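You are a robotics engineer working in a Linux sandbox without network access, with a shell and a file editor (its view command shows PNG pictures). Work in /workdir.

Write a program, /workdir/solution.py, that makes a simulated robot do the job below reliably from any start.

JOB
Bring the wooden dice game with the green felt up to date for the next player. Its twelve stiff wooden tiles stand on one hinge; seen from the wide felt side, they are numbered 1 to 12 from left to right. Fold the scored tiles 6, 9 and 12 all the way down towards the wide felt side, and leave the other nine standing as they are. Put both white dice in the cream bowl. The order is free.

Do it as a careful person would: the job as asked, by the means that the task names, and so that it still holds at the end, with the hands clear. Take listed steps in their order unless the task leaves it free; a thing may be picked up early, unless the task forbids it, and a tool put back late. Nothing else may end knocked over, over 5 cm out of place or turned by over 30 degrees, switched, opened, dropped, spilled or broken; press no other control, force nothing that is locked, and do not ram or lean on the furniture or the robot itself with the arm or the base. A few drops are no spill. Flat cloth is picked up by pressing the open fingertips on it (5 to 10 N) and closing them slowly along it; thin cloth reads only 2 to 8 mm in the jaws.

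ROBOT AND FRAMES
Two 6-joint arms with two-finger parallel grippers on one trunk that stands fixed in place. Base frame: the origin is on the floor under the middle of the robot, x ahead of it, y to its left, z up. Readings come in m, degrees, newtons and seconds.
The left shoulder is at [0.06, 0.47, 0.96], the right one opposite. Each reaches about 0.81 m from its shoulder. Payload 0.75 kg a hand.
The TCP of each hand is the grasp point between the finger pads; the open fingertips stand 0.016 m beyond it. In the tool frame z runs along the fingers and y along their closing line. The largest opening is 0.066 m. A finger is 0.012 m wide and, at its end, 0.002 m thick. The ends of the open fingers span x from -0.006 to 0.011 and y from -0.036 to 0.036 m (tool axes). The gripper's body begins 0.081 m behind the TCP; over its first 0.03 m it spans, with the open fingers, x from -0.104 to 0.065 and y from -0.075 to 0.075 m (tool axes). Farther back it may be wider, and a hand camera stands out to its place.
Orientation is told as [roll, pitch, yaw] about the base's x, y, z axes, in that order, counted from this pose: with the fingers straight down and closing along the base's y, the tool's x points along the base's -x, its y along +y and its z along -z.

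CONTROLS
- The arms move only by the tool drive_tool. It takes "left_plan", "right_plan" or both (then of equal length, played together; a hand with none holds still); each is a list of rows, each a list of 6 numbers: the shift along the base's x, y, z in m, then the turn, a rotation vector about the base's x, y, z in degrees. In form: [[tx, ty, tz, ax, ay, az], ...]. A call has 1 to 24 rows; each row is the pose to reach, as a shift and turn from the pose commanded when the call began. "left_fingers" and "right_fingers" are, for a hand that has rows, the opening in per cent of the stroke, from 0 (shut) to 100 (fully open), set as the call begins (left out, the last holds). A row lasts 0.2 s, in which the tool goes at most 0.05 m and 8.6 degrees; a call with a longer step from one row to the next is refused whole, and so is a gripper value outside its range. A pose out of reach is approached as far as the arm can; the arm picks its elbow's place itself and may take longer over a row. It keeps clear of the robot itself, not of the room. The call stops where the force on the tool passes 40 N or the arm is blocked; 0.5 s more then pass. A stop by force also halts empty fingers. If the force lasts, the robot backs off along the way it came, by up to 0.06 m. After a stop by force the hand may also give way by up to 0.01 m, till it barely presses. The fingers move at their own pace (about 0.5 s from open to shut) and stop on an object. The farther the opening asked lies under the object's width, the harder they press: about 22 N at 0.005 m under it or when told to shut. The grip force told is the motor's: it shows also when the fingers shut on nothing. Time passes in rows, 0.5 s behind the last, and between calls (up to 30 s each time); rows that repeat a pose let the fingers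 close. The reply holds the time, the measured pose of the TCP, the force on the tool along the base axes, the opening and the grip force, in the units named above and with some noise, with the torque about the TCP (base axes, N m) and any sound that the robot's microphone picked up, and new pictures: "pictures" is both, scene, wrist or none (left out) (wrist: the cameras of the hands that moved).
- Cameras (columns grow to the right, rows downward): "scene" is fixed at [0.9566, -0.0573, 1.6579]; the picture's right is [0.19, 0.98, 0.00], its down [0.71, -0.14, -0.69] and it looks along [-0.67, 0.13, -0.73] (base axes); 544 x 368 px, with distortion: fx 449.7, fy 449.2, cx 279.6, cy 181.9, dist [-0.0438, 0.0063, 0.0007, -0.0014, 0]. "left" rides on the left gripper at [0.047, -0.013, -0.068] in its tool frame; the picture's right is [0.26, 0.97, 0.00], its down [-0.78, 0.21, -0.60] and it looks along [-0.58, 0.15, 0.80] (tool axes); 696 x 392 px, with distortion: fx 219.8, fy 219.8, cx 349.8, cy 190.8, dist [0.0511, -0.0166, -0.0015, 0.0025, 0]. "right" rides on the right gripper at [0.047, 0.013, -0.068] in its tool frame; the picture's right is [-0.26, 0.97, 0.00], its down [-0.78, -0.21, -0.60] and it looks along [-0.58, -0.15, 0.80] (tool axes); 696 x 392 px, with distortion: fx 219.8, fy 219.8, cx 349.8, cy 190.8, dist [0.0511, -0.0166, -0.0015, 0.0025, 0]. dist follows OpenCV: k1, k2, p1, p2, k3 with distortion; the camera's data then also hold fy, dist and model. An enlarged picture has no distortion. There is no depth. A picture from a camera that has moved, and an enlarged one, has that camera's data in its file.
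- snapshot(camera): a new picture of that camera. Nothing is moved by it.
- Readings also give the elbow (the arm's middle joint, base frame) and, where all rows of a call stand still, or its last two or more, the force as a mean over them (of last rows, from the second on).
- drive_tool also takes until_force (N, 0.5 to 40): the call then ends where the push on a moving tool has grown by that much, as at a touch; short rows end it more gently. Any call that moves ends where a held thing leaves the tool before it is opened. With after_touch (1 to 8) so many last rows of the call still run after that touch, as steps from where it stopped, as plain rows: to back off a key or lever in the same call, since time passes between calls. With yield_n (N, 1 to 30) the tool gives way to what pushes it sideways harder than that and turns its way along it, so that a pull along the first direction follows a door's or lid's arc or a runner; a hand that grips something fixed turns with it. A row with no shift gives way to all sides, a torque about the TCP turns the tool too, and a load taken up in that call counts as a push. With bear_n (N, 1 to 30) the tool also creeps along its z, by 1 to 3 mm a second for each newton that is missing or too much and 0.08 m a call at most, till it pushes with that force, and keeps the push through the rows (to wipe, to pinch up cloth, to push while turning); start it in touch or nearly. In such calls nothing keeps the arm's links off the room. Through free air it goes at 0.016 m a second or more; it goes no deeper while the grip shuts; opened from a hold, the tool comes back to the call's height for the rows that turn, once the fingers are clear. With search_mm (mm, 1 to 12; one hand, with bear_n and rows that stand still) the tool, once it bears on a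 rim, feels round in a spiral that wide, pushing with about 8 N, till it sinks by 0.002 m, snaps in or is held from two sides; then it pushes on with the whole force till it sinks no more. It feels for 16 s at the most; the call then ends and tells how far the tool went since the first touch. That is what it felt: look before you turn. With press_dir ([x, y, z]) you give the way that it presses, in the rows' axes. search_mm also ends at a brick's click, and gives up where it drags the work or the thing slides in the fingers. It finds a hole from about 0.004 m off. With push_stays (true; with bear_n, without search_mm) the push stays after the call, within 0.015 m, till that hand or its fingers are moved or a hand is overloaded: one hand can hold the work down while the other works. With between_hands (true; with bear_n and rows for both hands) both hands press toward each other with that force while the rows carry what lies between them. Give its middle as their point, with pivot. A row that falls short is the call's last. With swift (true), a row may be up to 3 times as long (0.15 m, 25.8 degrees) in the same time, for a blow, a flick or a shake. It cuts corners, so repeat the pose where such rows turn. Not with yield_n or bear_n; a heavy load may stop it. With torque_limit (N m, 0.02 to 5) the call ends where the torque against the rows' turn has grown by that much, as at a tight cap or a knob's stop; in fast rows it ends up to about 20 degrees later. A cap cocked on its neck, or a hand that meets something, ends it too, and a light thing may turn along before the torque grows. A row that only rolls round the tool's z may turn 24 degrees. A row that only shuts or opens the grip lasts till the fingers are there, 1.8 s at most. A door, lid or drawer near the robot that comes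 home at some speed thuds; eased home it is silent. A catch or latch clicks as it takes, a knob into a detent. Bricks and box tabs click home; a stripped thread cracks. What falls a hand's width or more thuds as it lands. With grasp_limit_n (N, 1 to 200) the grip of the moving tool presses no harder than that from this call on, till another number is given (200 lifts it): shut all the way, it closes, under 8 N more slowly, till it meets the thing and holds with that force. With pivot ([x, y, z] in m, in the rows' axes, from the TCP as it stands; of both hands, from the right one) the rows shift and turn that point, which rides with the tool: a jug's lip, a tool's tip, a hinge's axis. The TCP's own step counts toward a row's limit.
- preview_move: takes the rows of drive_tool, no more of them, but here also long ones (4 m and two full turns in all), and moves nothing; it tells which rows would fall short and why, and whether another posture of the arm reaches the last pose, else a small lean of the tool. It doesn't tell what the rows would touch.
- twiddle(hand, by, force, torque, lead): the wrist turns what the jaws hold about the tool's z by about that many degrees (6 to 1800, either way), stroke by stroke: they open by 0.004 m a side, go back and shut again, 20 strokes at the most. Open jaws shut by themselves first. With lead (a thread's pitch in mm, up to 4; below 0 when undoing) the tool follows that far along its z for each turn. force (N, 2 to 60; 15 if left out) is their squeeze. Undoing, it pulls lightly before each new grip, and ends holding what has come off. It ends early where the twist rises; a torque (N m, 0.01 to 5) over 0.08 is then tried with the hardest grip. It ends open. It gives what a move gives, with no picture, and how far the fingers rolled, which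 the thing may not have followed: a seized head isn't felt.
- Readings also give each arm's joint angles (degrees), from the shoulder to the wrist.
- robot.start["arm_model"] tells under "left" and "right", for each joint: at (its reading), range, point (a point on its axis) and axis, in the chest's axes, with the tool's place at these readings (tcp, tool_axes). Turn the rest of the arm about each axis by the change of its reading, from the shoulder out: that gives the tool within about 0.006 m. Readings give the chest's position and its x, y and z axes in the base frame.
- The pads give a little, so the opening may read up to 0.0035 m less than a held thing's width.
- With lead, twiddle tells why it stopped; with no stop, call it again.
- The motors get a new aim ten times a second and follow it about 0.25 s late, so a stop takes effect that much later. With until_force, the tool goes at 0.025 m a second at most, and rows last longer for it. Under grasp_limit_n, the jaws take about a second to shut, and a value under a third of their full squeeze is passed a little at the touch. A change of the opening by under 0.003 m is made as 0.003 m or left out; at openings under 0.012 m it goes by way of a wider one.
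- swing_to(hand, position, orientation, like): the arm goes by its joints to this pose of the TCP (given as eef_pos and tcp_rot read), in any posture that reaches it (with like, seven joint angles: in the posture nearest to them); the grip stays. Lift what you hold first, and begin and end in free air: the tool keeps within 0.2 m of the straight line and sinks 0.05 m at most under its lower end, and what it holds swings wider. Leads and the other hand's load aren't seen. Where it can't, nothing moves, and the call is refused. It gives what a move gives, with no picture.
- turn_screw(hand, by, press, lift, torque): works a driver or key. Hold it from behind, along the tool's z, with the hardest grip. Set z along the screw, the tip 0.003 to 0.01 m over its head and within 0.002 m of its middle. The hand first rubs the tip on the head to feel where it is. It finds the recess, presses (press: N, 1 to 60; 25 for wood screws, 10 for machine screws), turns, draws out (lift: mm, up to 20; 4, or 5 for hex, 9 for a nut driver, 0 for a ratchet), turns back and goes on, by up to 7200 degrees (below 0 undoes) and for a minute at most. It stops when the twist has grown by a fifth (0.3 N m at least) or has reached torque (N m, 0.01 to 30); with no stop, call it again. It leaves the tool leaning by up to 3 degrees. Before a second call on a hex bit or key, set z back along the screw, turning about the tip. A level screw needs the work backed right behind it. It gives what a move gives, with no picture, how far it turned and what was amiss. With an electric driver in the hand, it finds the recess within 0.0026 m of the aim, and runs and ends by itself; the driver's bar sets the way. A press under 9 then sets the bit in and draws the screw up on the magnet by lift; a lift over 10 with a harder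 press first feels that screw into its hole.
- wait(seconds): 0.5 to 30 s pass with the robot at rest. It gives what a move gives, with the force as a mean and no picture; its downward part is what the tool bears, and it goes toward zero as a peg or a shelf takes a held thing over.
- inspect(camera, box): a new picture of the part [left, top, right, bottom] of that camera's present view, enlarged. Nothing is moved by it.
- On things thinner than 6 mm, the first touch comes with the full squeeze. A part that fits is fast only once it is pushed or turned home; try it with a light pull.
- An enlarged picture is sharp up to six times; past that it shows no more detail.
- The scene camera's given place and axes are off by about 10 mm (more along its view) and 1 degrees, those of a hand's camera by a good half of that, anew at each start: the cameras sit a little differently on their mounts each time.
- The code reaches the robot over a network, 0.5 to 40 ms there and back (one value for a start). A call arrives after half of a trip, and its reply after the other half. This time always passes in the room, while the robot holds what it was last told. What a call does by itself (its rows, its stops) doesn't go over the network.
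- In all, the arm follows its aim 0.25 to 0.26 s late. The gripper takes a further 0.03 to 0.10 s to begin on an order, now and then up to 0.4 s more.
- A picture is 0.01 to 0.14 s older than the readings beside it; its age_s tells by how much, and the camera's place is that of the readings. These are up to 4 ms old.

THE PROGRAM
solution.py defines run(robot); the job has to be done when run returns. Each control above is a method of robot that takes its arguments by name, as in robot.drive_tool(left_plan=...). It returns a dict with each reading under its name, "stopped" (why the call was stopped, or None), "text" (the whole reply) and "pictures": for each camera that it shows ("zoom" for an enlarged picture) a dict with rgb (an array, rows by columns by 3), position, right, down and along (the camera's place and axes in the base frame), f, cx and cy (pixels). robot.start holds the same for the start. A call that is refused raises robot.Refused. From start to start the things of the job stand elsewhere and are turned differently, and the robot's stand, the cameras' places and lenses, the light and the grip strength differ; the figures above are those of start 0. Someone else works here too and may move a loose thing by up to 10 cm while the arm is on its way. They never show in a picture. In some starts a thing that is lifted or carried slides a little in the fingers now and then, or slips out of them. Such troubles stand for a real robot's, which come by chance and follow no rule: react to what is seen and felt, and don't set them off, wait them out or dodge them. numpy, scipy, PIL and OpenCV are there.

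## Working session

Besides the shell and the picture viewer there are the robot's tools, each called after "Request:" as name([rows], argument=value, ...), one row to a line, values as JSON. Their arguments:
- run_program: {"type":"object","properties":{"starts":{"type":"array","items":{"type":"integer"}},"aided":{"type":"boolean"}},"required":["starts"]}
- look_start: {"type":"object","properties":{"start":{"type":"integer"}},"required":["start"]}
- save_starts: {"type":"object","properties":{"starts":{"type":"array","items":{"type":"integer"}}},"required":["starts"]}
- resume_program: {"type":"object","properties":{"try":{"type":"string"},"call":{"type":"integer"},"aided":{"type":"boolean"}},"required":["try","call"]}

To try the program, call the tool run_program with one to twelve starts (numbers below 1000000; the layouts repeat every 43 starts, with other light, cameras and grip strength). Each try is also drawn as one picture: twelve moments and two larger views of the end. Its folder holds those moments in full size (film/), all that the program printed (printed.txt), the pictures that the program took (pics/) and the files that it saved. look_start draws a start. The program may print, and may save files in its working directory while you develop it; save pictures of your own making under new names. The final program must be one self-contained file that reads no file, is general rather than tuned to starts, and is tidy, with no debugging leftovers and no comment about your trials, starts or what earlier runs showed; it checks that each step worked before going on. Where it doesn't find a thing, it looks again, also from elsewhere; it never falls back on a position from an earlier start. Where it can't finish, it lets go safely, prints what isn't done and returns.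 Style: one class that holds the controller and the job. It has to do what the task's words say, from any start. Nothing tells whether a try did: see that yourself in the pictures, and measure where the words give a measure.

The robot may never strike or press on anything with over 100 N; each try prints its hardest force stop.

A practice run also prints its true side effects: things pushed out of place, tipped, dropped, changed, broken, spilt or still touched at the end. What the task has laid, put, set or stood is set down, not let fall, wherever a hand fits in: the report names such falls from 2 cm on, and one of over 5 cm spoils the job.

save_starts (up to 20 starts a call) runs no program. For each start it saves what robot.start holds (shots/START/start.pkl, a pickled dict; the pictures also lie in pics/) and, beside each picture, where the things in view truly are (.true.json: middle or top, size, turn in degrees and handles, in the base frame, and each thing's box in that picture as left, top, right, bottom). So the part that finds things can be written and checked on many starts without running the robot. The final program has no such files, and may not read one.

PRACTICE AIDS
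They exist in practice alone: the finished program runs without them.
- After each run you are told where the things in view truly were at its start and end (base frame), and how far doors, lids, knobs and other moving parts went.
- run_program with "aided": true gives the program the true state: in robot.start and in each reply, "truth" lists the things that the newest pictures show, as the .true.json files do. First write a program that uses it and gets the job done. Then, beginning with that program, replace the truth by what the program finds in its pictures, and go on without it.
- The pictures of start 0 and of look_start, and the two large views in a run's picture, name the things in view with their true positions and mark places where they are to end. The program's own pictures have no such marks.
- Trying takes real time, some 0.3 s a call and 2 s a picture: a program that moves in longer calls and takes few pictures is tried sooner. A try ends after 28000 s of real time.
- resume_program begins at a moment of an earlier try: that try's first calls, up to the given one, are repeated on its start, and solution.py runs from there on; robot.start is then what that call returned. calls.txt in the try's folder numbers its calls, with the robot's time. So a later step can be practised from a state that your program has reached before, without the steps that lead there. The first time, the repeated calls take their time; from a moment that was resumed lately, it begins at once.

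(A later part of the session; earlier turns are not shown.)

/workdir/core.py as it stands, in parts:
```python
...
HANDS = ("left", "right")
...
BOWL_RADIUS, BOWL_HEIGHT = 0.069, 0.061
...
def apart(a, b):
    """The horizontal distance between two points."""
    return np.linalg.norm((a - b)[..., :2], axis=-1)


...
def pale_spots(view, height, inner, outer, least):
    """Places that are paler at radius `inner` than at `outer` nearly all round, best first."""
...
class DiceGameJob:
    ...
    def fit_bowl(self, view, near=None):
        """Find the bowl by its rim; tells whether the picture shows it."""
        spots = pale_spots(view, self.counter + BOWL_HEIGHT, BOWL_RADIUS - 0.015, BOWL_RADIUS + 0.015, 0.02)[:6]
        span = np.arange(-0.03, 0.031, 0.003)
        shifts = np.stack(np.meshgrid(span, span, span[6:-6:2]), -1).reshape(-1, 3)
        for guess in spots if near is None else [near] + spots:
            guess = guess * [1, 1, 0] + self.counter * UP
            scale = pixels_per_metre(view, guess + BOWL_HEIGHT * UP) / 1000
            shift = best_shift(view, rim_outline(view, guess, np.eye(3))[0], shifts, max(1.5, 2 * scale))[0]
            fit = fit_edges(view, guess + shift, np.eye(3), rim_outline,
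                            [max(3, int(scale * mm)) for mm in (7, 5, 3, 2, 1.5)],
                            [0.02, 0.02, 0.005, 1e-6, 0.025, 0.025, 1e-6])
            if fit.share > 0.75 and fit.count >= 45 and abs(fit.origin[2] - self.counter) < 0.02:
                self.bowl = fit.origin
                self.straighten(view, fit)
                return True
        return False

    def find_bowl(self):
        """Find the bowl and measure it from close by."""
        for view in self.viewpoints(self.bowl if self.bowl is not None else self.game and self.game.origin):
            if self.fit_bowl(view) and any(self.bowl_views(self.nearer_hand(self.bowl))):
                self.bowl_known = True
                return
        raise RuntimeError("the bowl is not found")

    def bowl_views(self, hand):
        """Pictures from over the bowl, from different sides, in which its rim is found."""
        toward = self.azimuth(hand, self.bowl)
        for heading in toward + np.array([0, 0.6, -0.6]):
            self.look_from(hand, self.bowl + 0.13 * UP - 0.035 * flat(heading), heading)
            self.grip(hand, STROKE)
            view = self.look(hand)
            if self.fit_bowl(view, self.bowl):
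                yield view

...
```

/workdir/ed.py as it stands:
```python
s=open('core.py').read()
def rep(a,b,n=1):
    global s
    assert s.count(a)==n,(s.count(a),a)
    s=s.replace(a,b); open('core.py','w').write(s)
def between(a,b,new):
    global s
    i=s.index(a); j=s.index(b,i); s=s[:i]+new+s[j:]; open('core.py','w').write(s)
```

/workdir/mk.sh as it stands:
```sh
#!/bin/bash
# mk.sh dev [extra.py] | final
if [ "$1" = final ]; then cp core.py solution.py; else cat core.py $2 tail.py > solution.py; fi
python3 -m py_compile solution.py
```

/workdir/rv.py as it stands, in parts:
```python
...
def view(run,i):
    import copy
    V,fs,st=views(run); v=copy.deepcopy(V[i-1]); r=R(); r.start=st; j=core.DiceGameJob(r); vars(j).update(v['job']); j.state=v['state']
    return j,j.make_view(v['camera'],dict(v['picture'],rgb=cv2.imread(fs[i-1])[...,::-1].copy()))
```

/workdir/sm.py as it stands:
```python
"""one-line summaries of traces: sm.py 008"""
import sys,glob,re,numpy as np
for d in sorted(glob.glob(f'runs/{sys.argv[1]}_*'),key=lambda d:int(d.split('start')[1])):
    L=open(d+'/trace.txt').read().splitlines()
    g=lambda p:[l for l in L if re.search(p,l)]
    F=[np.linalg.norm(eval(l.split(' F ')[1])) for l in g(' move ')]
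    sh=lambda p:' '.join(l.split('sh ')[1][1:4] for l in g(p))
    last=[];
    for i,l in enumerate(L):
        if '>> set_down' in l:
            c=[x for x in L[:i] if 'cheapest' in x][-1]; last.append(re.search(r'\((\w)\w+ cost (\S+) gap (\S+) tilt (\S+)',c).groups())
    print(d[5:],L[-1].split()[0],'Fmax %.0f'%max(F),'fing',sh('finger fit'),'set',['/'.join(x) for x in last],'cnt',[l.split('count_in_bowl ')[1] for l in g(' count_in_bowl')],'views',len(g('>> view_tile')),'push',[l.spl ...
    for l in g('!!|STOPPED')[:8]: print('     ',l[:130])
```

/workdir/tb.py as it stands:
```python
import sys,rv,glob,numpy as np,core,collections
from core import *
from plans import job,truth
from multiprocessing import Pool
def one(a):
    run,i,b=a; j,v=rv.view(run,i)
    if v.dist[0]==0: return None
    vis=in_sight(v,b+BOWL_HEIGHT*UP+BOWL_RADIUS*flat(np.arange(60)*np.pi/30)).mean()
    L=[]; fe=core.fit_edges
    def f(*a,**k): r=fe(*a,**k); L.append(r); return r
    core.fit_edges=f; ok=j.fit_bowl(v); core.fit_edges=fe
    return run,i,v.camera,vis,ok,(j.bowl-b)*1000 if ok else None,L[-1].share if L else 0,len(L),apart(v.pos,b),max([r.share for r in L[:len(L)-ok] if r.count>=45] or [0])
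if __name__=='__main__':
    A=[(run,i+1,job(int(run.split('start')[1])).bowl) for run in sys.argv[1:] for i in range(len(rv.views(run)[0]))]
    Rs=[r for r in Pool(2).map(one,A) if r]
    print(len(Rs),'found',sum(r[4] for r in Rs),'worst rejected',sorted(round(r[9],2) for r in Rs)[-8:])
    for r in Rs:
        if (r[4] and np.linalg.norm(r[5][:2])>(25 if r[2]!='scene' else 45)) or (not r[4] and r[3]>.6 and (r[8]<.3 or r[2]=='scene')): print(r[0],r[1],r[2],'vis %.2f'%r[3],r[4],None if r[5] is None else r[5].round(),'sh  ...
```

```bash
cd /workdir && cat > /tmp/e.py <<'EOF'
from ed import *
rep('''        spots = pale_spots(view, self.counter + BOWL_HEIGHT, BOWL_RADIUS - 0.015, BOWL_RADIUS + 0.015, 0.02)[:6]
        span = np.arange(-0.03, 0.031, 0.003)
        shifts = np.stack(np.meshgrid(span, span, span[6:-6:2]), -1).reshape(-1, 3)
        for guess in spots if near is None else [near] + spots:
''','''        spots = pale_spots(view, self.counter + BOWL_HEIGHT, BOWL_RADIUS - 0.015, BOWL_RADIUS + 0.015, 0.02)
        if near is not None:
            spots = [near] + [spot for spot in spots if apart(spot, near) < 0.15]
        if view.camera in HANDS:
            spots = [spot for spot in spots if apart(spot, view.pos) < 0.35]
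        span = np.arange(-0.03, 0.031, 0.003)
        shifts = np.stack(np.meshgrid(span, span, span[6:-6:2]), -1).reshape(-1, 3)
        for guess in spots[:6]:
''')
rep("if fit.share > 0.75 and fit.count >= 45 and","if fit.share > 0.8 and fit.count >= 48 and")
rep("            self.fit_bowl(view)\n            self.dice +=","            self.fit_bowl(view, self.bowl)\n            self.dice +=")
EOF
PYTHONPATH=. python3 /tmp/e.py && OMP_NUM_THREADS=1 timeout 500 python3 tb.py 008_start2 008_start13 011_start6 011_start17 011_start11; ./mk.sh dev
```

```text
213 found 110 worst rejected [np.float64(0.76), np.float64(0.77), np.float64(0.77), np.float64(0.77), np.float64(0.78), np.float64(0.78), np.float64(0.8), np.float64(0.94)]
008_start2 6 left vis 0.78 False None sh 0.10 n4 dist 0.13 rej 0.70
008_start2 7 left vis 0.77 False None sh 0.64 n5 dist 0.13 rej 0.70
008_start2 74 right vis 0.70 True [-33.  -8.   2.] sh 0.91 n1 dist 0.28 rej 0.00
008_start2 76 right vis 0.68 False None sh 0.67 n2 dist 0.28 rej 0.00
008_start2 80 right vis 0.63 False None sh 0.44 n6 dist 0.12 rej 0.76
008_start13 6 left vis 0.90 True [-31. -38.   1.] sh 1.00 n1 dist 0.15 rej 0.00
008_start13 17 left vis 0.45 True [-32. -36.  -0.] sh 0.93 n1 dist 0.16 rej 0.00
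008_start13 19 left vis 0.37 True [-32. -37.   0.] sh 1.00 n1 dist 0.14 rej 0.00
008_start13 20 left vis 0.90 True [-32. -37.   1.] sh 1.00 n1 dist 0.15 rej 0.00
008_start13 29 right vis 0.78 True [-36. -49.   1.] sh 0.98 n1 dist 0.28 rej 0.00
008_start13 36 left vis 0.72 True [-34. -36.   3.] sh 1.00 n1 dist 0.24 rej 0.00
008_start13 43 right vis 1.00 True [-37. -49.  -1.] sh 0.98 n1 dist 0.36 rej 0.00
008_start13 51 right vis 0.55 True [-33. -49.   0.] sh 0.81 n1 dist 0.19 rej 0.00
008_start13 53 right vis 0.40 True [-32. -48.  -1.] sh 0.93 n1 dist 0.16 rej 0.00
008_start13 54 right vis 0.87 True [-33. -49.   0.] sh 0.91 n1 dist 0.20 rej 0.00
008_start13 58 right vis 0.55 True [-34. -50.   2.] sh 0.81 n1 dist 0.29 rej 0.00
008_start13 65 right vis 0.50 True [-33. -49.   1.] sh 0.96 n1 dist 0.30 rej 0.00
008_start13 69 right vis 0.48 True [-33. -49.   2.] sh 0.84 n1 dist 0.28 rej 0.00
011_start6 3 scene vis 1.00 True [49. 21. 11.] sh 0.91 n1 dist 0.41 rej 0.00
011_start6 5 scene vis 1.00 True [50. 22. 10.] sh 0.92 n1 dist 0.41 rej 0.00
011_start6 7 scene vis 1.00 True [49. 22. 10.] sh 0.92 n1 dist 0.41 rej 0.00
011_start6 22 scene vis 1.00 True [50. 22. 10.] sh 0.92 n1 dist 0.41 rej 0.00
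011_start11 3 scene vis 1.00 False None sh 0.17 n6 dist 0.34 rej 0.77
011_start11 5 scene vis 1.00 False None sh 0.06 n6 dist 0.34 rej 0.78
011_start11 13 scene vis 1.00 False None sh 0.17 n6 dist 0.34 rej 0.77
```

Request:
run_program(starts=[2,3,18,20,23,25])

```text
start 2: the program ran to its end; ended at 162 s after 139 calls; force stops 0; side effects: none; picture: runs/012_start2/film.png
truly, at the start (base frame, m): number twelve tile middle [0.487, -0.14, 0.967], turned to -0.0 degrees (shut 0.0, open 120.0); number nine tile middle [0.487, -0.218, 0.967], turned to -0.0 degrees (shut 0.0, open 120.0); number six tile middle [0.487, -0.296, 0.967], turned to -0.0 degrees (shut 0.0, open 120.0); dice middle [0.386, 0.036, 0.928], turned -167.0 degrees; bowl middle [0.584, -0.003, 0.951], turned -128.0 degrees; dice middle [0.542, 0.175, 0.928], turned 165.0 degrees; number eight tile middle [0.487, -0.244, 0.967], turned to -0.0 degrees (shut 0.0, open 120.0); number seven tile middle [0.487, -0.27, 0.967], turned to -0.0 degrees (shut 0.0, open 120.0); number ten tile middle [0.487, -0.192, 0.967], turned to -0.0 degrees (shut 0.0, open 120.0); number eleven tile middle [0.487, -0.166, 0.967], turned to -0.0 degrees (shut 0.0, open 120.0); number five tile middle [0.487, -0.322, 0.967], turned to -0.0 degrees (shut 0.0, open 120.0); number four tile middle [0.487, -0.348, 0.967], turned to -0.0 degrees (shut 0.0, open 120.0); number three tile middle [0.487, -0.374, 0.967], turned to -0.0 degrees (shut 0.0, open 120.0); number two tile middle [0.487, -0.4, 0.967], turned to -0.0 degrees (shut 0.0, open 120.0); number one tile middle [0.487, -0.426, 0.967], turned to -0.0 degrees (shut 0.0, open 120.0); dice game middle [0.564, -0.283, 0.937],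 turned 90.0 degrees
truly, at the end (base frame, m): number twelve tile middle [0.514, -0.14, 0.944], turned to 120.0 degrees (shut 0.0, open 120.0); number nine tile middle [0.514, -0.218, 0.944], turned to 120.0 degrees (shut 0.0, open 120.0); number six tile middle [0.514, -0.296, 0.944], turned to 120.0 degrees (shut 0.0, open 120.0); dice middle [0.578, 0.003, 0.935], turned 154.0 degrees; bowl middle [0.575, 0.016, 0.951], turned -114.0 degrees; dice middle [0.587, 0.023, 0.935], turned 156.0 degrees; number one tile middle [0.487, -0.426, 0.967], turned to -0.0 degrees (shut 0.0, open 120.0); number two tile middle [0.487, -0.4, 0.967], turned to -0.0 degrees (shut 0.0, open 120.0); number three tile middle [0.487, -0.374, 0.967], turned to -0.0 degrees (shut 0.0, open 120.0); number four tile middle [0.487, -0.348, 0.967], turned to -0.0 degrees (shut 0.0, open 120.0); number five tile middle [0.487, -0.322, 0.967], turned to -0.0 degrees (shut 0.0, open 120.0); number seven tile middle [0.487, -0.27, 0.967], turned to -0.0 degrees (shut 0.0, open 120.0); number eight tile middle [0.487, -0.244, 0.967], turned to -0.0 degrees (shut 0.0, open 120.0); number ten tile middle [0.487, -0.192, 0.967], turned to -0.0 degrees (shut 0.0, open 120.0); dice game middle [0.564, -0.283, 0.937], turned 90.0 degrees; number eleven tile middle [0.487, -0.166, 0.967], turned to -0.0 degrees (shut 0.0, open 120.0)
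truly, parts that move: number twelve tile turns from 0 (shut) to 120 (open) degrees: -0 at the start, -0 to 120 on the way, 120 at the end; number nine tile turns from 0 (shut) to 120 (open) degrees: -0 at the start, -0 to 120 on the way, 120 at the end; number six tile turns from 0 (shut) to 120 (open) degrees: -0 at the start, -0 to 120 on the way, 120 at the end; number eight tile turns from 0 (shut) to 120 (open) degrees: -0 at the start, -0 to -0 on the way, -0 at the end; number seven tile turns from 0 (shut) to 120 (open) degrees: -0 at the start, -0 to -0 on the way, -0 at the end; number ten tile turns from 0 (shut) to 120 (open) degrees: -0 at the start, -0 to -0 on the way, -0 at the end; number eleven tile turns from 0 (shut) to 120 (open) degrees: -0 at the start, -0 to -0 on the way, -0 at the end; number five tile turns from 0 (shut) to 120 (open) degrees: -0 at the start, -0 to -0 on the way, -0 at the end
Done.

start 3: the program ran to its end; ended at 152 s after 141 calls; force stops 0; side effects: none; picture: runs/012_start3/film.png
truly, at the start (base frame, m): number twelve tile middle [0.473, -0.278, 0.967], turned to -0.0 degrees (shut 0.0, open 120.0); number nine tile middle [0.473, -0.356, 0.967], turned to -0.0 degrees (shut 0.0, open 120.0); number six tile middle [0.473, -0.434, 0.967], turned to -0.0 degrees (shut 0.0, open 120.0); dice middle [0.375, -0.097, 0.928], turned 59.0 degrees; bowl middle [0.532, -0.032, 0.951], turned 28.0 degrees; dice middle [0.396, 0.021, 0.928], turned -22.0 degrees; number ten tile middle [0.473, -0.33, 0.967], turned to -0.0 degrees (shut 0.0, open 120.0); number eleven tile middle [0.473, -0.304, 0.967], turned to -0.0 degrees (shut 0.0, open 120.0); number eight tile middle [0.473, -0.382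, 0.967], turned to -0.0 degrees (shut 0.0, open 120.0); number seven tile middle [0.473, -0.408, 0.967], turned to -0.0 degrees (shut 0.0, open 120.0); number five tile middle [0.473, -0.46, 0.967], turned to -0.0 degrees (shut 0.0, open 120.0); number four tile middle [0.473, -0.486, 0.967], turned to -0.0 degrees (shut 0.0, open 120.0); number three tile middle [0.473, -0.512, 0.967], turned to -0.0 degrees (shut 0.0, open 120.0); number two tile middle [0.473, -0.538, 0.967], turned to -0.0 degrees (shut 0.0, open 120.0); number one tile middle [0.473, -0.564, 0.967], turned to -0.0 degrees (shut 0.0, open 120.0); dice game middle [0.55, -0.421, 0.937], turned 90.0 degrees
truly, at the end (base frame, m): number twelve tile middle [0.5, -0.278, 0.944], turned to 120.0 degrees (shut 0.0, open 120.0); number nine tile middle [0.5, -0.356, 0.944], turned to 120.0 degrees (shut 0.0, open 120.0); number six tile middle [0.5, -0.434, 0.944], turned to 120.0 degrees (shut 0.0, open 120.0); dice middle [0.535, -0.017, 0.935], turned 14.0 degrees; bowl middle [0.532, -0.032, 0.951], turned 28.0 degrees; dice middle [0.523, -0.034, 0.935], turned -47.0 degrees; number five tile middle [0.473, -0.46, 0.967], turned to -0.0 degrees (shut 0.0, open 120.0); number four tile middle [0.473, -0.486, 0.967], turned to -0.0 degrees (shut 0.0, open 120.0); number three tile middle [0.473, -0.512, 0.967], turned to -0.0 degrees (shut 0.0, open 120.0); number seven tile middle [0.473, -0.408, 0.967], turned to -0.0 degrees (shut 0.0, open 120.0); number two tile middle [0.473, -0.538, 0.967], turned to -0.0 degrees (shut 0.0, open 120.0); number eight tile middle [0.473, -0.382, 0.967], turned to -0.0 degrees (shut 0.0, open 120.0); number one tile middle [0.473, -0.564, 0.967], turned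 to -0.0 degrees (shut 0.0, open 120.0); number ten tile middle [0.473, -0.33, 0.967], turned to -0.0 degrees (shut 0.0, open 120.0); number eleven tile middle [0.473, -0.304, 0.967], turned to -0.0 degrees (shut 0.0, open 120.0); dice game middle [0.55, -0.421, 0.937], turned 90.0 degrees
truly, parts that move: number twelve tile turns from 0 (shut) to 120 (open) degrees: -0 at the start, -0 to 120 on the way, 120 at the end; number nine tile turns from 0 (shut) to 120 (open) degrees: -0 at the start, -0 to 120 on the way, 120 at the end; number six tile turns from 0 (shut) to 120 (open) degrees: -0 at the start, -0 to 120 on the way, 120 at the end; number ten tile turns from 0 (shut) to 120 (open) degrees: -0 at the start, -0 to -0 on the way, -0 at the end; number eleven tile turns from 0 (shut) to 120 (open) degrees: -0 at the start, -0 to -0 on the way, -0 at the end; number eight tile turns from 0 (shut) to 120 (open) degrees: -0 at the start, -0 to -0 on the way, -0 at the end; number seven tile turns from 0 (shut) to 120 (open) degrees: -0 at the start, -0 to -0 on the way, -0 at the end; number five tile turns from 0 (shut) to 120 (open) degrees: -0 at the start, -0 to -0 on the way, -0 at the end
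Done.

start 18: the program ran to its end; ended at 183 s after 159 calls; force stops 0; side effects: none; picture: runs/012_start18/film.png
truly, at the start (base frame, m): number twelve tile middle [0.473, -0.149, 0.967], turned to -0.0 degrees (shut 0.0, open 120.0); number nine tile middle [0.473, -0.227, 0.967], turned to -0.0 degrees (shut 0.0, open 120.0); number six tile middle [0.473, -0.305, 0.967], turned to -0.0 degrees (shut 0.0, open 120.0); dice middle [0.4, 0.037, 0.928], turned -36.0 degrees; bowl middle [0.545, -0.014, 0.951], turned 68.0 degrees; dice middle [0.515, 0.112, 0.928], turned -160.0 degrees; number ten tile middle [0.473, -0.201, 0.967], turned to -0.0 degrees (shut 0.0, open 120.0); number eight tile middle [0.473, -0.253, 0.967], turned to -0.0 degrees (shut 0.0, open 120.0); number eleven tile middle [0.473, -0.175, 0.967], turned to -0.0 degrees (shut 0.0, open 120.0); number seven tile middle [0.473, -0.279, 0.967], turned to -0.0 degrees (shut 0.0, open 120.0); number five tile middle [0.473, -0.331, 0.967], turned to -0.0 degrees (shut 0.0, open 120.0); number four tile middle [0.473, -0.357, 0.967], turned to -0.0 degrees (shut 0.0, open 120.0); number three tile middle [0.473, -0.383, 0.967], turned to -0.0 degrees (shut 0.0, open 120.0); number two tile middle [0.473, -0.409, 0.967], turned to -0.0 degrees (shut 0.0, open 120.0); number one tile middle [0.473, -0.435, 0.967], turned to -0.0 degrees (shut 0.0, open 120.0); dice game middle [0.55, -0.292, 0.937], turned 90.0 degrees
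truly, at the end (base frame, m): number twelve tile middle [0.5, -0.149, 0.944], turned to 120.0 degrees (shut 0.0, open 120.0); number nine tile middle [0.5, -0.227, 0.944], turned to 120.0 degrees (shut 0.0, open 120.0); number six tile middle [0.5, -0.305, 0.944], turned to 120.0 degrees (shut 0.0, open 120.0); dice middle [0.544, 0.0, 0.935], turned -67.0 degrees; bowl middle [0.538, -0.016, 0.951], turned 65.0 degrees; dice middle [0.545, -0.019, 0.935], turned -140.0 degrees; number one tile middle [0.473, -0.435, 0.967], turned to -0.0 degrees (shut 0.0, open 120.0); number two tile middle [0.473, -0.409, 0.967], turned to -0.0 degrees (shut 0.0, open 120.0); number three tile middle [0.473, -0.383, 0.967], turned to -0.0 degrees (shut 0.0, open 120.0); number four tile middle [0.473, -0.357, 0.967], turned to -0.0 degrees (shut 0.0, open 120.0); number five tile middle [0.473, -0.331, 0.967], turned to -0.0 degrees (shut 0.0, open 120.0); number seven tile middle [0.473, -0.279, 0.967], turned to -0.0 degrees (shut 0.0, open 120.0); number eight tile middle [0.473, -0.253, 0.967], turned to -0.0 degrees (shut 0.0, open 120.0); number ten tile middle [0.473, -0.201, 0.967], turned to -0.0 degrees (shut 0.0, open 120.0); dice game middle [0.55, -0.292, 0.937], turned 90.0 degrees; number eleven tile middle [0.473, -0.175, 0.967], turned to -0.0 degrees (shut 0.0, open 120.0)
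truly, parts that move: number twelve tile turns from 0 (shut) to 120 (open) degrees: -0 at the start, -0 to 120 on the way, 120 at the end; number nine tile turns from 0 (shut) to 120 (open) degrees: -0 at the start, -0 to 120 on the way, 120 at the end; number six tile turns from 0 (shut) to 120 (open) degrees: -0 at the start, -0 to 120 on the way, 120 at the end; number ten tile turns from 0 (shut) to 120 (open) degrees: -0 at the start, -0 to -0 on the way, -0 at the end; number eight tile turns from 0 (shut) to 120 (open) degrees: -0 at the start, -0 to -0 on the way, -0 at the end; number eleven tile turns from 0 (shut) to 120 (open) degrees: -0 at the start, -0 to -0 on the way, -0 at the end; number seven tile turns from 0 (shut) to 120 (open) degrees: -0 at the start, -0 to -0 on the way, -0 at the end; number five tile turns from 0 (shut) to 120 (open) degrees: -0 at the start, -0 to -0 on the way, -0 at the end
Trouble: the die is not where it was seen
Done.

start 20: the program ran to its end; ended at 216 s after 171 calls; force stops 0; side effects: none; picture: runs/012_start20/film.png
truly, at the start (base frame, m): number twelve tile middle [0.48, -0.09, 0.967], turned to -0.0 degrees (shut 0.0, open 120.0); number nine tile middle [0.48, -0.168, 0.967], turned to -0.0 degrees (shut 0.0, open 120.0); number six tile middle [0.48, -0.246, 0.967], turned to -0.0 degrees (shut 0.0, open 120.0); dice middle [0.314, -0.005, 0.928], turned 61.0 degrees; bowl middle [0.601, 0.047, 0.951], turned 145.0 degrees; dice middle [0.295, 0.142, 0.928], turned -114.0 degrees; number seven tile middle [0.48, -0.22, 0.967], turned to -0.0 degrees (shut 0.0, open 120.0); number eight tile middle [0.48, -0.194, 0.967], turned to -0.0 degrees (shut 0.0, open 120.0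); number five tile middle [0.48, -0.272, 0.967], turned to -0.0 degrees (shut 0.0, open 120.0); number four tile middle [0.48, -0.298, 0.967], turned to -0.0 degrees (shut 0.0, open 120.0); number ten tile middle [0.48, -0.142, 0.967], turned to -0.0 degrees (shut 0.0, open 120.0); number three tile middle [0.48, -0.324, 0.967], turned to -0.0 degrees (shut 0.0, open 120.0); number eleven tile middle [0.48, -0.116, 0.967], turned to -0.0 degrees (shut 0.0, open 120.0); number two tile middle [0.48, -0.35, 0.967], turned to -0.0 degrees (shut 0.0, open 120.0); number one tile middle [0.48, -0.376, 0.967], turned to -0.0 degrees (shut 0.0, open 120.0); dice game middle [0.557, -0.233, 0.937], turned 90.0 degrees
truly, at the end (base frame, m): number twelve tile middle [0.507, -0.09, 0.944], turned to 120.0 degrees (shut 0.0, open 120.0); number nine tile middle [0.507, -0.168, 0.944], turned to 120.0 degrees (shut 0.0, open 120.0); number six tile middle [0.507, -0.246, 0.944], turned to 120.0 degrees (shut 0.0, open 120.0); dice middle [0.605, 0.044, 0.935], turned 49.0 degrees; bowl middle [0.592, 0.054, 0.951], turned 146.0 degrees; dice middle [0.614, 0.066, 0.935], turned -139.0 degrees; number one tile middle [0.48, -0.376, 0.967], turned to -0.0 degrees (shut 0.0, open 120.0); number two tile middle [0.48, -0.35, 0.967], turned to -0.0 degrees (shut 0.0, open 120.0); number three tile middle [0.48, -0.324, 0.967], turned to -0.0 degrees (shut 0.0, open 120.0); number four tile middle [0.48, -0.298, 0.967], turned to -0.0 degrees (shut 0.0, open 120.0); number five tile middle [0.48, -0.272, 0.967], turned to -0.0 degrees (shut 0.0, open 120.0); number seven tile middle [0.48, -0.22, 0.967], turned to -0.0 degrees (shut 0.0, open 120.0); number eight tile middle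 [0.48, -0.194, 0.967], turned to -0.0 degrees (shut 0.0, open 120.0); number ten tile middle [0.48, -0.142, 0.967], turned to -0.0 degrees (shut 0.0, open 120.0); dice game middle [0.557, -0.233, 0.937], turned 90.0 degrees; number eleven tile middle [0.48, -0.116, 0.967], turned to -0.0 degrees (shut 0.0, open 120.0)
truly, parts that move: number twelve tile turns from 0 (shut) to 120 (open) degrees: -0 at the start, -0 to 120 on the way, 120 at the end; number nine tile turns from 0 (shut) to 120 (open) degrees: -0 at the start, -0 to 120 on the way, 120 at the end; number six tile turns from 0 (shut) to 120 (open) degrees: -0 at the start, -0 to 120 on the way, 120 at the end; number seven tile turns from 0 (shut) to 120 (open) degrees: -0 at the start, -0 to -0 on the way, -0 at the end; number eight tile turns from 0 (shut) to 120 (open) degrees: -0 at the start, -0 to -0 on the way, -0 at the end; number five tile turns from 0 (shut) to 120 (open) degrees: -0 at the start, -0 to -0 on the way, -0 at the end; number four tile turns from 0 (shut) to 120 (open) degrees: -0 at the start, -0 to -0 on the way, -0 at the end; number ten tile turns from 0 (shut) to 120 (open) degrees: -0 at the start, -0 to -0 on the way, -0 at the end
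Trouble: the game was not where it had been seen
Done.

start 23: the program ran to its end; ended at 168 s after 147 calls; force stops 0; side effects: none; picture: runs/012_start23/film.png
truly, at the start (base frame, m): number twelve tile middle [0.506, -0.09, 0.967], turned to -0.0 degrees (shut 0.0, open 120.0); number nine tile middle [0.506, -0.168, 0.967], turned to -0.0 degrees (shut 0.0, open 120.0); number six tile middle [0.506, -0.246, 0.967], turned to -0.0 degrees (shut 0.0, open 120.0); dice middle [0.503, -0.029, 0.928], turned 19.0 degrees; bowl middle [0.619, 0.123, 0.951], turned -172.0 degrees; dice middle [0.507, 0.217, 0.928], turned -130.0 degrees; number ten tile middle [0.506, -0.142, 0.967], turned to -0.0 degrees (shut 0.0, open 120.0); number eleven tile middle [0.506, -0.116, 0.967], turned to -0.0 degrees (shut 0.0, open 120.0); number eight tile middle [0.506, -0.194, 0.967], turned to -0.0 degrees (shut 0.0, open 120.0); number seven tile middle [0.506, -0.22, 0.967], turned to -0.0 degrees (shut 0.0, open 120.0); number five tile middle [0.506, -0.272, 0.967], turned to -0.0 degrees (shut 0.0, open 120.0); number four tile middle [0.506, -0.298, 0.967], turned to -0.0 degrees (shut 0.0, open 120.0); number three tile middle [0.506, -0.324, 0.967], turned to -0.0 degrees (shut 0.0, open 120.0); number two tile middle [0.506, -0.35, 0.967], turned to -0.0 degrees (shut 0.0, open 120.0); number one tile middle [0.506, -0.376, 0.967], turned to -0.0 degrees (shut 0.0, open 120.0); dice game middle [0.583, -0.233, 0.937], turned 90.0 degrees
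truly, at the end (base frame, m): number twelve tile middle [0.533, -0.09, 0.944], turned to 120.0 degrees (shut 0.0, open 120.0); number nine tile middle [0.533, -0.168, 0.944], turned to 120.0 degrees (shut 0.0, open 120.0); number six tile middle [0.533, -0.246, 0.944], turned to 120.0 degrees (shut 0.0, open 120.0); dice middle [0.602, 0.132, 0.935], turned 53.0 degrees; bowl middle [0.617, 0.124, 0.951], turned -173.0 degrees; dice middle [0.627, 0.104, 0.935], turned -74.0 degrees; number one tile middle [0.506, -0.376, 0.967], turned to -0.0 degrees (shut 0.0, open 120.0); number two tile middle [0.506, -0.35, 0.967], turned to -0.0 degrees (shut 0.0, open 120.0); number three tile middle [0.506, -0.324, 0.967], turned to -0.0 degrees (shut 0.0, open 120.0); number four tile middle [0.506, -0.298, 0.967], turned to -0.0 degrees (shut 0.0, open 120.0); number five tile middle [0.506, -0.272, 0.967], turned to -0.0 degrees (shut 0.0, open 120.0); number seven tile middle [0.506, -0.22, 0.967], turned to -0.0 degrees (shut 0.0, open 120.0); number eight tile middle [0.506, -0.194, 0.967], turned to -0.0 degrees (shut 0.0, open 120.0); number ten tile middle [0.506, -0.142, 0.967], turned to -0.0 degrees (shut 0.0, open 120.0); dice game middle [0.583, -0.233, 0.937], turned 90.0 degrees
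truly, parts that move: number twelve tile turns from 0 (shut) to 120 (open) degrees: -0 at the start, -0 to 120 on the way, 120 at the end; number nine tile turns from 0 (shut) to 120 (open) degrees: -0 at the start, -0 to 120 on the way, 120 at the end; number six tile turns from 0 (shut) to 120 (open) degrees: -0 at the start, -0 to 120 on the way, 120 at the end; number ten tile turns from 0 (shut) to 120 (open) degrees: -0 at the start, -0 to -0 on the way, -0 at the end; number eleven tile turns from 0 (shut) to 120 (open) degrees: -0 at the start, -0 to -0 on the way, -0 at the end; number eight tile turns from 0 (shut) to 120 (open) degrees: -0 at the start, -0 to -0 on the way, -0 at the end; number seven tile turns from 0 (shut) to 120 (open) degrees: -0 at the start, -0 to -0 on the way, -0 at the end; number five tile turns from 0 (shut) to 120 (open) degrees: -0 at the start, -0 to -0 on the way, -0 at the end
Done.

start 25: the program ran to its end; ended at 282 s after 196 calls; force stops 0; side effects: none; picture: runs/012_start25/film.png
truly, at the start (base frame, m): number twelve tile middle [0.508, -0.09, 0.967], turned to -0.0 degrees (shut 0.0, open 120.0); number nine tile middle [0.508, -0.168, 0.967], turned to -0.0 degrees (shut 0.0, open 120.0); number six tile middle [0.508, -0.246, 0.967], turned to -0.0 degrees (shut 0.0, open 120.0); dice middle [0.425, -0.118, 0.928], turned -156.0 degrees; bowl middle [0.53, 0.18, 0.951], turned 0.0 degrees; dice middle [0.458, 0.051, 0.928], turned 21.0 degrees; number eight tile middle [0.508, -0.194, 0.967], turned to -0.0 degrees (shut 0.0, open 120.0); number seven tile middle [0.508, -0.22, 0.967], turned to -0.0 degrees (shut 0.0, open 120.0); number ten tile middle [0.508, -0.142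, 0.967], turned to -0.0 degrees (shut 0.0, open 120.0); number five tile middle [0.508, -0.272, 0.967], turned to -0.0 degrees (shut 0.0, open 120.0); number eleven tile middle [0.508, -0.116, 0.967], turned to -0.0 degrees (shut 0.0, open 120.0); number four tile middle [0.508, -0.298, 0.967], turned to -0.0 degrees (shut 0.0, open 120.0); number three tile middle [0.508, -0.324, 0.967], turned to -0.0 degrees (shut 0.0, open 120.0); number two tile middle [0.508, -0.35, 0.967], turned to -0.0 degrees (shut 0.0, open 120.0); number one tile middle [0.508, -0.376, 0.967], turned to -0.0 degrees (shut 0.0, open 120.0); dice game middle [0.585, -0.233, 0.937], turned 90.0 degrees
truly, at the end (base frame, m): number twelve tile middle [0.535, -0.09, 0.944], turned to 120.0 degrees (shut 0.0, open 120.0); number nine tile middle [0.535, -0.168, 0.944], turned to 120.0 degrees (shut 0.0, open 120.0); number six tile middle [0.535, -0.246, 0.944], turned to 120.0 degrees (shut 0.0, open 120.0); dice middle [0.425, -0.118, 0.928], turned -156.0 degrees; bowl middle [0.53, 0.18, 0.951], turned 0.0 degrees; dice middle [0.458, 0.051, 0.928], turned 21.0 degrees; number one tile middle [0.508, -0.376, 0.967], turned to -0.0 degrees (shut 0.0, open 120.0); number two tile middle [0.508, -0.35, 0.967], turned to -0.0 degrees (shut 0.0, open 120.0); number three tile middle [0.508, -0.324, 0.967], turned to -0.0 degrees (shut 0.0, open 120.0); number four tile middle [0.508, -0.298, 0.967], turned to -0.0 degrees (shut 0.0, open 120.0); number five tile middle [0.508, -0.272, 0.967], turned to -0.0 degrees (shut 0.0, open 120.0); number seven tile middle [0.508, -0.22, 0.967], turned to -0.0 degrees (shut 0.0, open 120.0); number eight tile middle [0.508, -0.194, 0.967], turned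 to -0.0 degrees (shut 0.0, open 120.0); number ten tile middle [0.508, -0.142, 0.967], turned to -0.0 degrees (shut 0.0, open 120.0); dice game middle [0.585, -0.233, 0.937], turned 90.0 degrees
truly, parts that move: number twelve tile turns from 0 (shut) to 120 (open) degrees: -0 at the start, -0 to 120 on the way, 120 at the end; number nine tile turns from 0 (shut) to 120 (open) degrees: -0 at the start, -0 to 120 on the way, 120 at the end; number six tile turns from 0 (shut) to 120 (open) degrees: -0 at the start, -0 to 120 on the way, 120 at the end; number eight tile turns from 0 (shut) to 120 (open) degrees: -0 at the start, -0 to -0 on the way, -0 at the end; number seven tile turns from 0 (shut) to 120 (open) degrees: -0 at the start, -0 to -0 on the way, -0 at the end; number ten tile turns from 0 (shut) to 120 (open) degrees: -0 at the start, -0 to -0 on the way, -0 at the end; number five tile turns from 0 (shut) to 120 (open) degrees: -0 at the start, -0 to -0 on the way, -0 at the end; number eleven tile turns from 0 (shut) to 120 (open) degrees: -0 at the start, -0 to -0 on the way, -0 at the end
Trouble: the die is not where it was seen
Trouble: the die is not where it was seen
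Trouble: the die is not where it was seen
Trouble: the die is not where it was seen
Trouble: the die is not where it was seen
Trouble: the die is not where it was seen
Trouble: the die is not where it was seen
Trouble: the die is not where it was seen
Trouble: the die is not where it was seen
Trouble: the die is not where it was seen
Trouble: the die is not where it was seen
Trouble: the die is not where it was seen
Trouble: the game was not where it had been seen
Trouble: the game was not where it had been seen
Not done: only 0 of the dice are seen in the bowl
```

```bash
cd /workdir && python3 sm.py 012; grep -v "steer" runs/012_start25/trace.txt | head -90 | cut -c1-190
```

```text
012_start2 139/44 Fmax 35 fing .00 .88 set ['l/23.1/2.6/44', 'l/22.1/3.5/44'] cnt ['1 -> 1', '2 -> 2'] views 5 push ['12', '9', '6'] failfit b1 g0 d0 reads 5
012_start3 141/45 Fmax 31 fing .99 .85 set ['r/5.0/5.9/28', 'r/8.9/4.1/20'] cnt ['1 -> 1', '2 -> 2'] views 5 push ['12', '9', '6'] failfit b0 g0 d1 reads 5
012_start18 159/56 Fmax 33 fing .00 .90 set ['r/8.6/5.4/32', 'l/14.4/4.3/36'] cnt ['1 -> 1', '2 -> 2'] views 5 push ['12', '9', '6'] failfit b1 g0 d5 reads 6
      66/31 !! pick RuntimeError('the die is not where it was seen')
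012_start20 171/57 Fmax 34 fing .00 .87 set ['l/11.8/4.3/36', 'l/15.7/3.8/32'] cnt ['1 -> 1', '2 -> 2'] views 7 push ['12', '9', '6'] failfit b1 g4 d0 reads 6
      115/45 !! view_tile RuntimeError('the game was not where it had been seen')
012_start23 147/48 Fmax 33 fing .96 .97 set ['l/5.3/5.9/28', 'l/7.2/4.9/20'] cnt ['1 -> 1', '2 -> 2'] views 6 push ['12', '9', '6'] failfit b0 g0 d4 reads 6
012_start25 196/84 Fmax 34 fing .00 .93 set [] cnt [] views 8 push ['12', '9', '6'] failfit b11 g2 d24 reads 6
      48/22 !! pick RuntimeError('the die is not where it was seen')
      55/26 !! pick RuntimeError('the die is not where it was seen')
      62/30 !! pick RuntimeError('the die is not where it was seen')
      69/34 !! pick RuntimeError('the die is not where it was seen')
      76/38 !! pick RuntimeError('the die is not where it was seen')
      83/42 !! pick RuntimeError('the die is not where it was seen')
      90/46 !! pick RuntimeError('the die is not where it was seen')
      97/50 !! pick RuntimeError('the die is not where it was seen')
0/0 grip left 0.066 0.066
1/1     finger fit([0.2908, 0.4652, 1.1773] yaw -180 skew [0.2, -0.2, 0.0] n 68 sh 1.00)
1/1 grip right 0.066 0.066
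2/2     finger fit([0.2813, -0.2024, 1.1751] yaw -180 skew [-0.1, 0.1, -0.1] n 63 sh 0.93)
2/2 >> find_game
3/3 grip right 0.066 0.066
5/3 move right [0.508, -0.258, 1.12] err [1.1, 1.8, -0.5] F [4.0, 1.0, -4.0]
6/4     game_o fit([0.5879, -0.2416, 0.9165] yaw -0 skew [-4.6, -0.2, 0.0] n 256 sh 0.98)
6/4     game_o fit([0.5892, -0.2527, 0.917] yaw -1 skew [-1.1, 0.2, -0.0] n 308 sh 0.99)
6/4 fit_game True [0.5885, -0.2364, 0.9177] -0.5271 bias [5.7, 0.0, 0.0]
6/4 >> find_bowl
7/5     rim_ou fit([0.5528, 0.1733, 0.9266] yaw -0 skew [-0.4, 0.8, -0.0] n 116 sh 0.97)
7/5 fit_bowl scene True [0.5528, 0.1733, 0.9266]
9/5 move left [0.5228, 0.1913, 1.0566] err [0.8, -1.7, 4.5] F [-23.0, 13.0, -13.0]
9/5 grip left 0.066 0.066
10/6     rim_ou fit([0.5305, 0.18, 0.9234] yaw 0 skew [0.1, -0.0, 0.0] n 39 sh 1.00)
10/6 fit_bowl left False [0.5528, 0.1733, 0.9266]
11/6 move left [0.5179, 0.1712, 1.0566] err [0.6, 1.2, -5.4] F [26.0, -18.0, 12.0]
11/6 grip left 0.066 0.066
12/7     rim_ou fit([0.5286, 0.1785, 0.9229] yaw 0 skew [0.3, -0.1, -0.0] n 43 sh 1.00)
12/7     rim_ou fit([0.5286, 0.1785, 0.9229] yaw 0 skew [0.3, -0.1, 0.0] n 43 sh 1.00)
12/7     rim_ou fit([0.5281, 0.1794, 0.9217] yaw 0 skew [0.1, -0.7, -0.0] n 43 sh 1.00)
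12/7     rim_ou fit([0.6985, 0.1261, 0.9312] yaw -0 skew [0.1, -1.6, -0.0] n 19 sh 0.37)
12/7 fit_bowl left False [0.5528, 0.1733, 0.9266]
14/7 move left [0.5382, 0.2051, 1.0566] err [0.1, -1.0, -2.8] F [20.0, -11.0, 11.0]
14/7 grip left 0.066 0.066
15/8     rim_ou fit([0.541, 0.176, 0.9071] yaw -0 skew [-0.3, 0.1, -0.0] n 24 sh 1.00)
15/8 fit_bowl left False [0.5528, 0.1733, 0.9266]
16/8 move right [0.42, -0.28, 1.1277] err [0.3, -0.7, 0.3] F [19.0, 10.0, 10.0]
16/8 grip right 0.066 0.066
17/9     rim_ou fit([0.7478, -0.2314, 0.9066] yaw -0 skew [0.3, 0.5, -0.0] n 24 sh 0.20)
17/9     rim_ou fit([0.5746, -0.2595, 0.9177] yaw -0 skew [0.0, 0.3, -0.0] n 28 sh 0.23)
17/9     rim_ou fit([0.5755, -0.2047, 0.9174] yaw -0 skew [0.0, 0.4, -0.0] n 27 sh 0.30)
17/9     rim_ou fit([0.576, -0.2075, 0.9173] yaw -0 skew [-0.0, 0.4, -0.0] n 28 sh 0.30)
17/9     rim_ou fit([0.5747, -0.2958, 0.9175] yaw -0 skew [0.2, 0.3, 0.0] n 26 sh 0.22)
17/9 fit_bowl right False [0.5528, 0.1733, 0.9266]
17/9 >> park left
18/9 move left [0.3001, 0.4699, 1.1513] err [1.3, 0.2, 4.7] F [10.0, -2.0, 6.0]
20/9 move right [0.4064, -0.0947, 1.1277] err [-0.4, 1.7, -0.7] F [-9.0, -8.0, -10.0]
20/9 grip right 0.066 0.066
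21/10     rim_ou fit([0.6021, 0.1207, 0.9301] yaw 0 skew [0.7, -0.1, 0.0] n 23 sh 0.38)
21/10 fit_bowl right False [0.5528, 0.1733, 0.9266]
23/10 move right [0.3, -0.28, 1.1277] err [0.5, -1.8, -1.7] F [1.0, -0.0, 7.0]
23/10 grip right 0.066 0.066
24/11     rim_ou fit([0.2485, -0.5241, 0.9108] yaw -0 skew [0.3, 0.4, -0.0] n 15 sh 0.27)
24/11     rim_ou fit([0.3192, -0.5941, 0.9116] yaw 0 skew [-0.2, 0.4, -0.0] n 17 sh 0.22)
24/11 fit_bowl right False [0.5528, 0.1733, 0.9266]
25/11 move right [0.42, -0.48, 1.1277] err [0.5, -0.9, -0.7] F [-16.0, 0.0, -12.0]
25/11 grip right 0.066 0.066
26/12     rim_ou fit([0.7107, -0.3718, 0.9234] yaw 0 skew [0.5, 0.4, -0.0] n 29 sh 0.38)
26/12     rim_ou fit([0.7107, -0.3718, 0.9233] yaw -0 skew [0.5, 0.4, -0.0] n 30 sh 0.39)
26/12     rim_ou fit([0.7354, -0.3807, 0.9049] yaw -0 skew [-0.2, 0.8, -0.0] n 28 sh 0.31)
26/12     rim_ou fit([0.5391, -0.3476, 0.9284] yaw -0 skew [-0.2, -0.0, -0.0] n 13 sh 0.25)
26/12 fit_bowl right False [0.5528, 0.1733, 0.9266]
27/12 move right [0.3, -0.08, 1.1277] err [-0.8, 2.8, -4.1] F [-10.0, -19.0, -15.0]
27/12 grip right 0.066 0.066
28/13     rim_ou fit([0.2841, 0.1753, 0.9182] yaw 0 skew [0.1, -0.3, -0.0] n 25 sh 0.49)
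28/13 fit_bowl right False [0.5528, 0.1733, 0.9266]
30/13 move right [0.3, -0.48, 1.1277] err [1.7, -1.1, -1.1] F [-0.0, -1.0, 7.0]
30/13 grip right 0.066 0.066
31/14     rim_ou fit([0.2614, -0.7053, 0.9296] yaw 0 skew [-0.0, -0.0, -0.0] n 12 sh 0.10)
31/14     rim_ou fit([0.2317, -0.762, 0.93] yaw 0 skew [-0.3, 0.0, -0.0] n 13 sh 0.19)
31/14 fit_bowl right False [0.5528, 0.1733, 0.9266]
33/14 move left [0.42, 0.12, 1.1277] err [-0.1, -1.8, 1.8] F [18.0, -18.0, 15.0]
33/14 grip left 0.066 0.066
34/15     rim_ou fit([0.5249, 0.1817, 0.9255] yaw 0 skew [-0.2, -0.9, 0.0] n 89 sh 1.00)
34/15 fit_bowl left True [0.5249, 0.1817, 0.9255]
35/15 move left [0.4951, 0.2002, 1.0555] err [-0.8, 2.1, -3.6] F [2.0, -2.0, 7.0]
35/15 grip left 0.066 0.066
36/16     rim_ou fit([0.5293, 0.1813, 0.9213] yaw -0 skew [0.6, 0.2, 0.0] n 46 sh 1.00)
36/16     rim_ou fit([0.5293, 0.1813, 0.9213] yaw 0 skew [0.6, 0.2, 0.0] n 46 sh 1.00)
36/16     rim_ou fit([0.5802, 0.1044, 0.9116] yaw 0 skew [-0.0, 0.2, 0.0] n 15 sh 0.33)
36/16 fit_bowl left False [0.5249, 0.1817, 0.9255]
37/16 move left [0.4899, 0.1801, 1.0555] err [1.2, 0.3, 0.4] F [-7.0, 5.0, -2.0]
37/16 grip left 0.066 0.066
38/17     rim_ou fit([0.5281, 0.1798, 0.9223] yaw -0 skew [0.5, 0.1, 0.0] n 45 sh 1.00)
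38/17     rim_ou fit([0.5281, 0.1799, 0.9223] yaw -0 skew [0.5, 0.1, 0.0] n 45 sh 1.00)
38/17     rim_ou fit([0.5281, 0.1799, 0.9223] yaw 0 skew [0.5, 0.1, -0.0] n 45 sh 1.00)
38/17 fit_bowl left False [0.5249, 0.1817, 0.9255]
39/17 move left [0.5107, 0.2137, 1.0555] err [-2.2, 0.7, 4.6] F [-12.0, 6.0, -12.0]
39/17 grip left 0.066 0.066
40/18     rim_ou fit([0.5315, 0.1822, 0.9212] yaw 0 skew [-0.6, -0.0, -0.0] n 51 sh 1.00)
40/18 fit_bowl left True [0.5315, 0.1822, 0.9212]
40/18 cheapest plan(left cost 0.9 gap 11.4 tilt 8 head -31 end [0.5218, 0.1881, 0.9367])
40/18 cheapest plan(right cost 2836.1 gap -7.4 tilt 44 head 54 end [0.5087, 0.1507, 0.9559])
40/18 >> find_dice [0.5315, 0.1822, 0.9212]
40/18 >> park left
41/18 move left [0.3001, 0.4699, 1.1513] err [0.7, -1.8, 5.9] F [11.0, -0.0, 7.0]
41/18 >> park right
42/18 move right [0.3001, -0.4701, 1.1525] err [0.5, -0.4, 2.4] F [-9.0, -2.0, -12.0]
```

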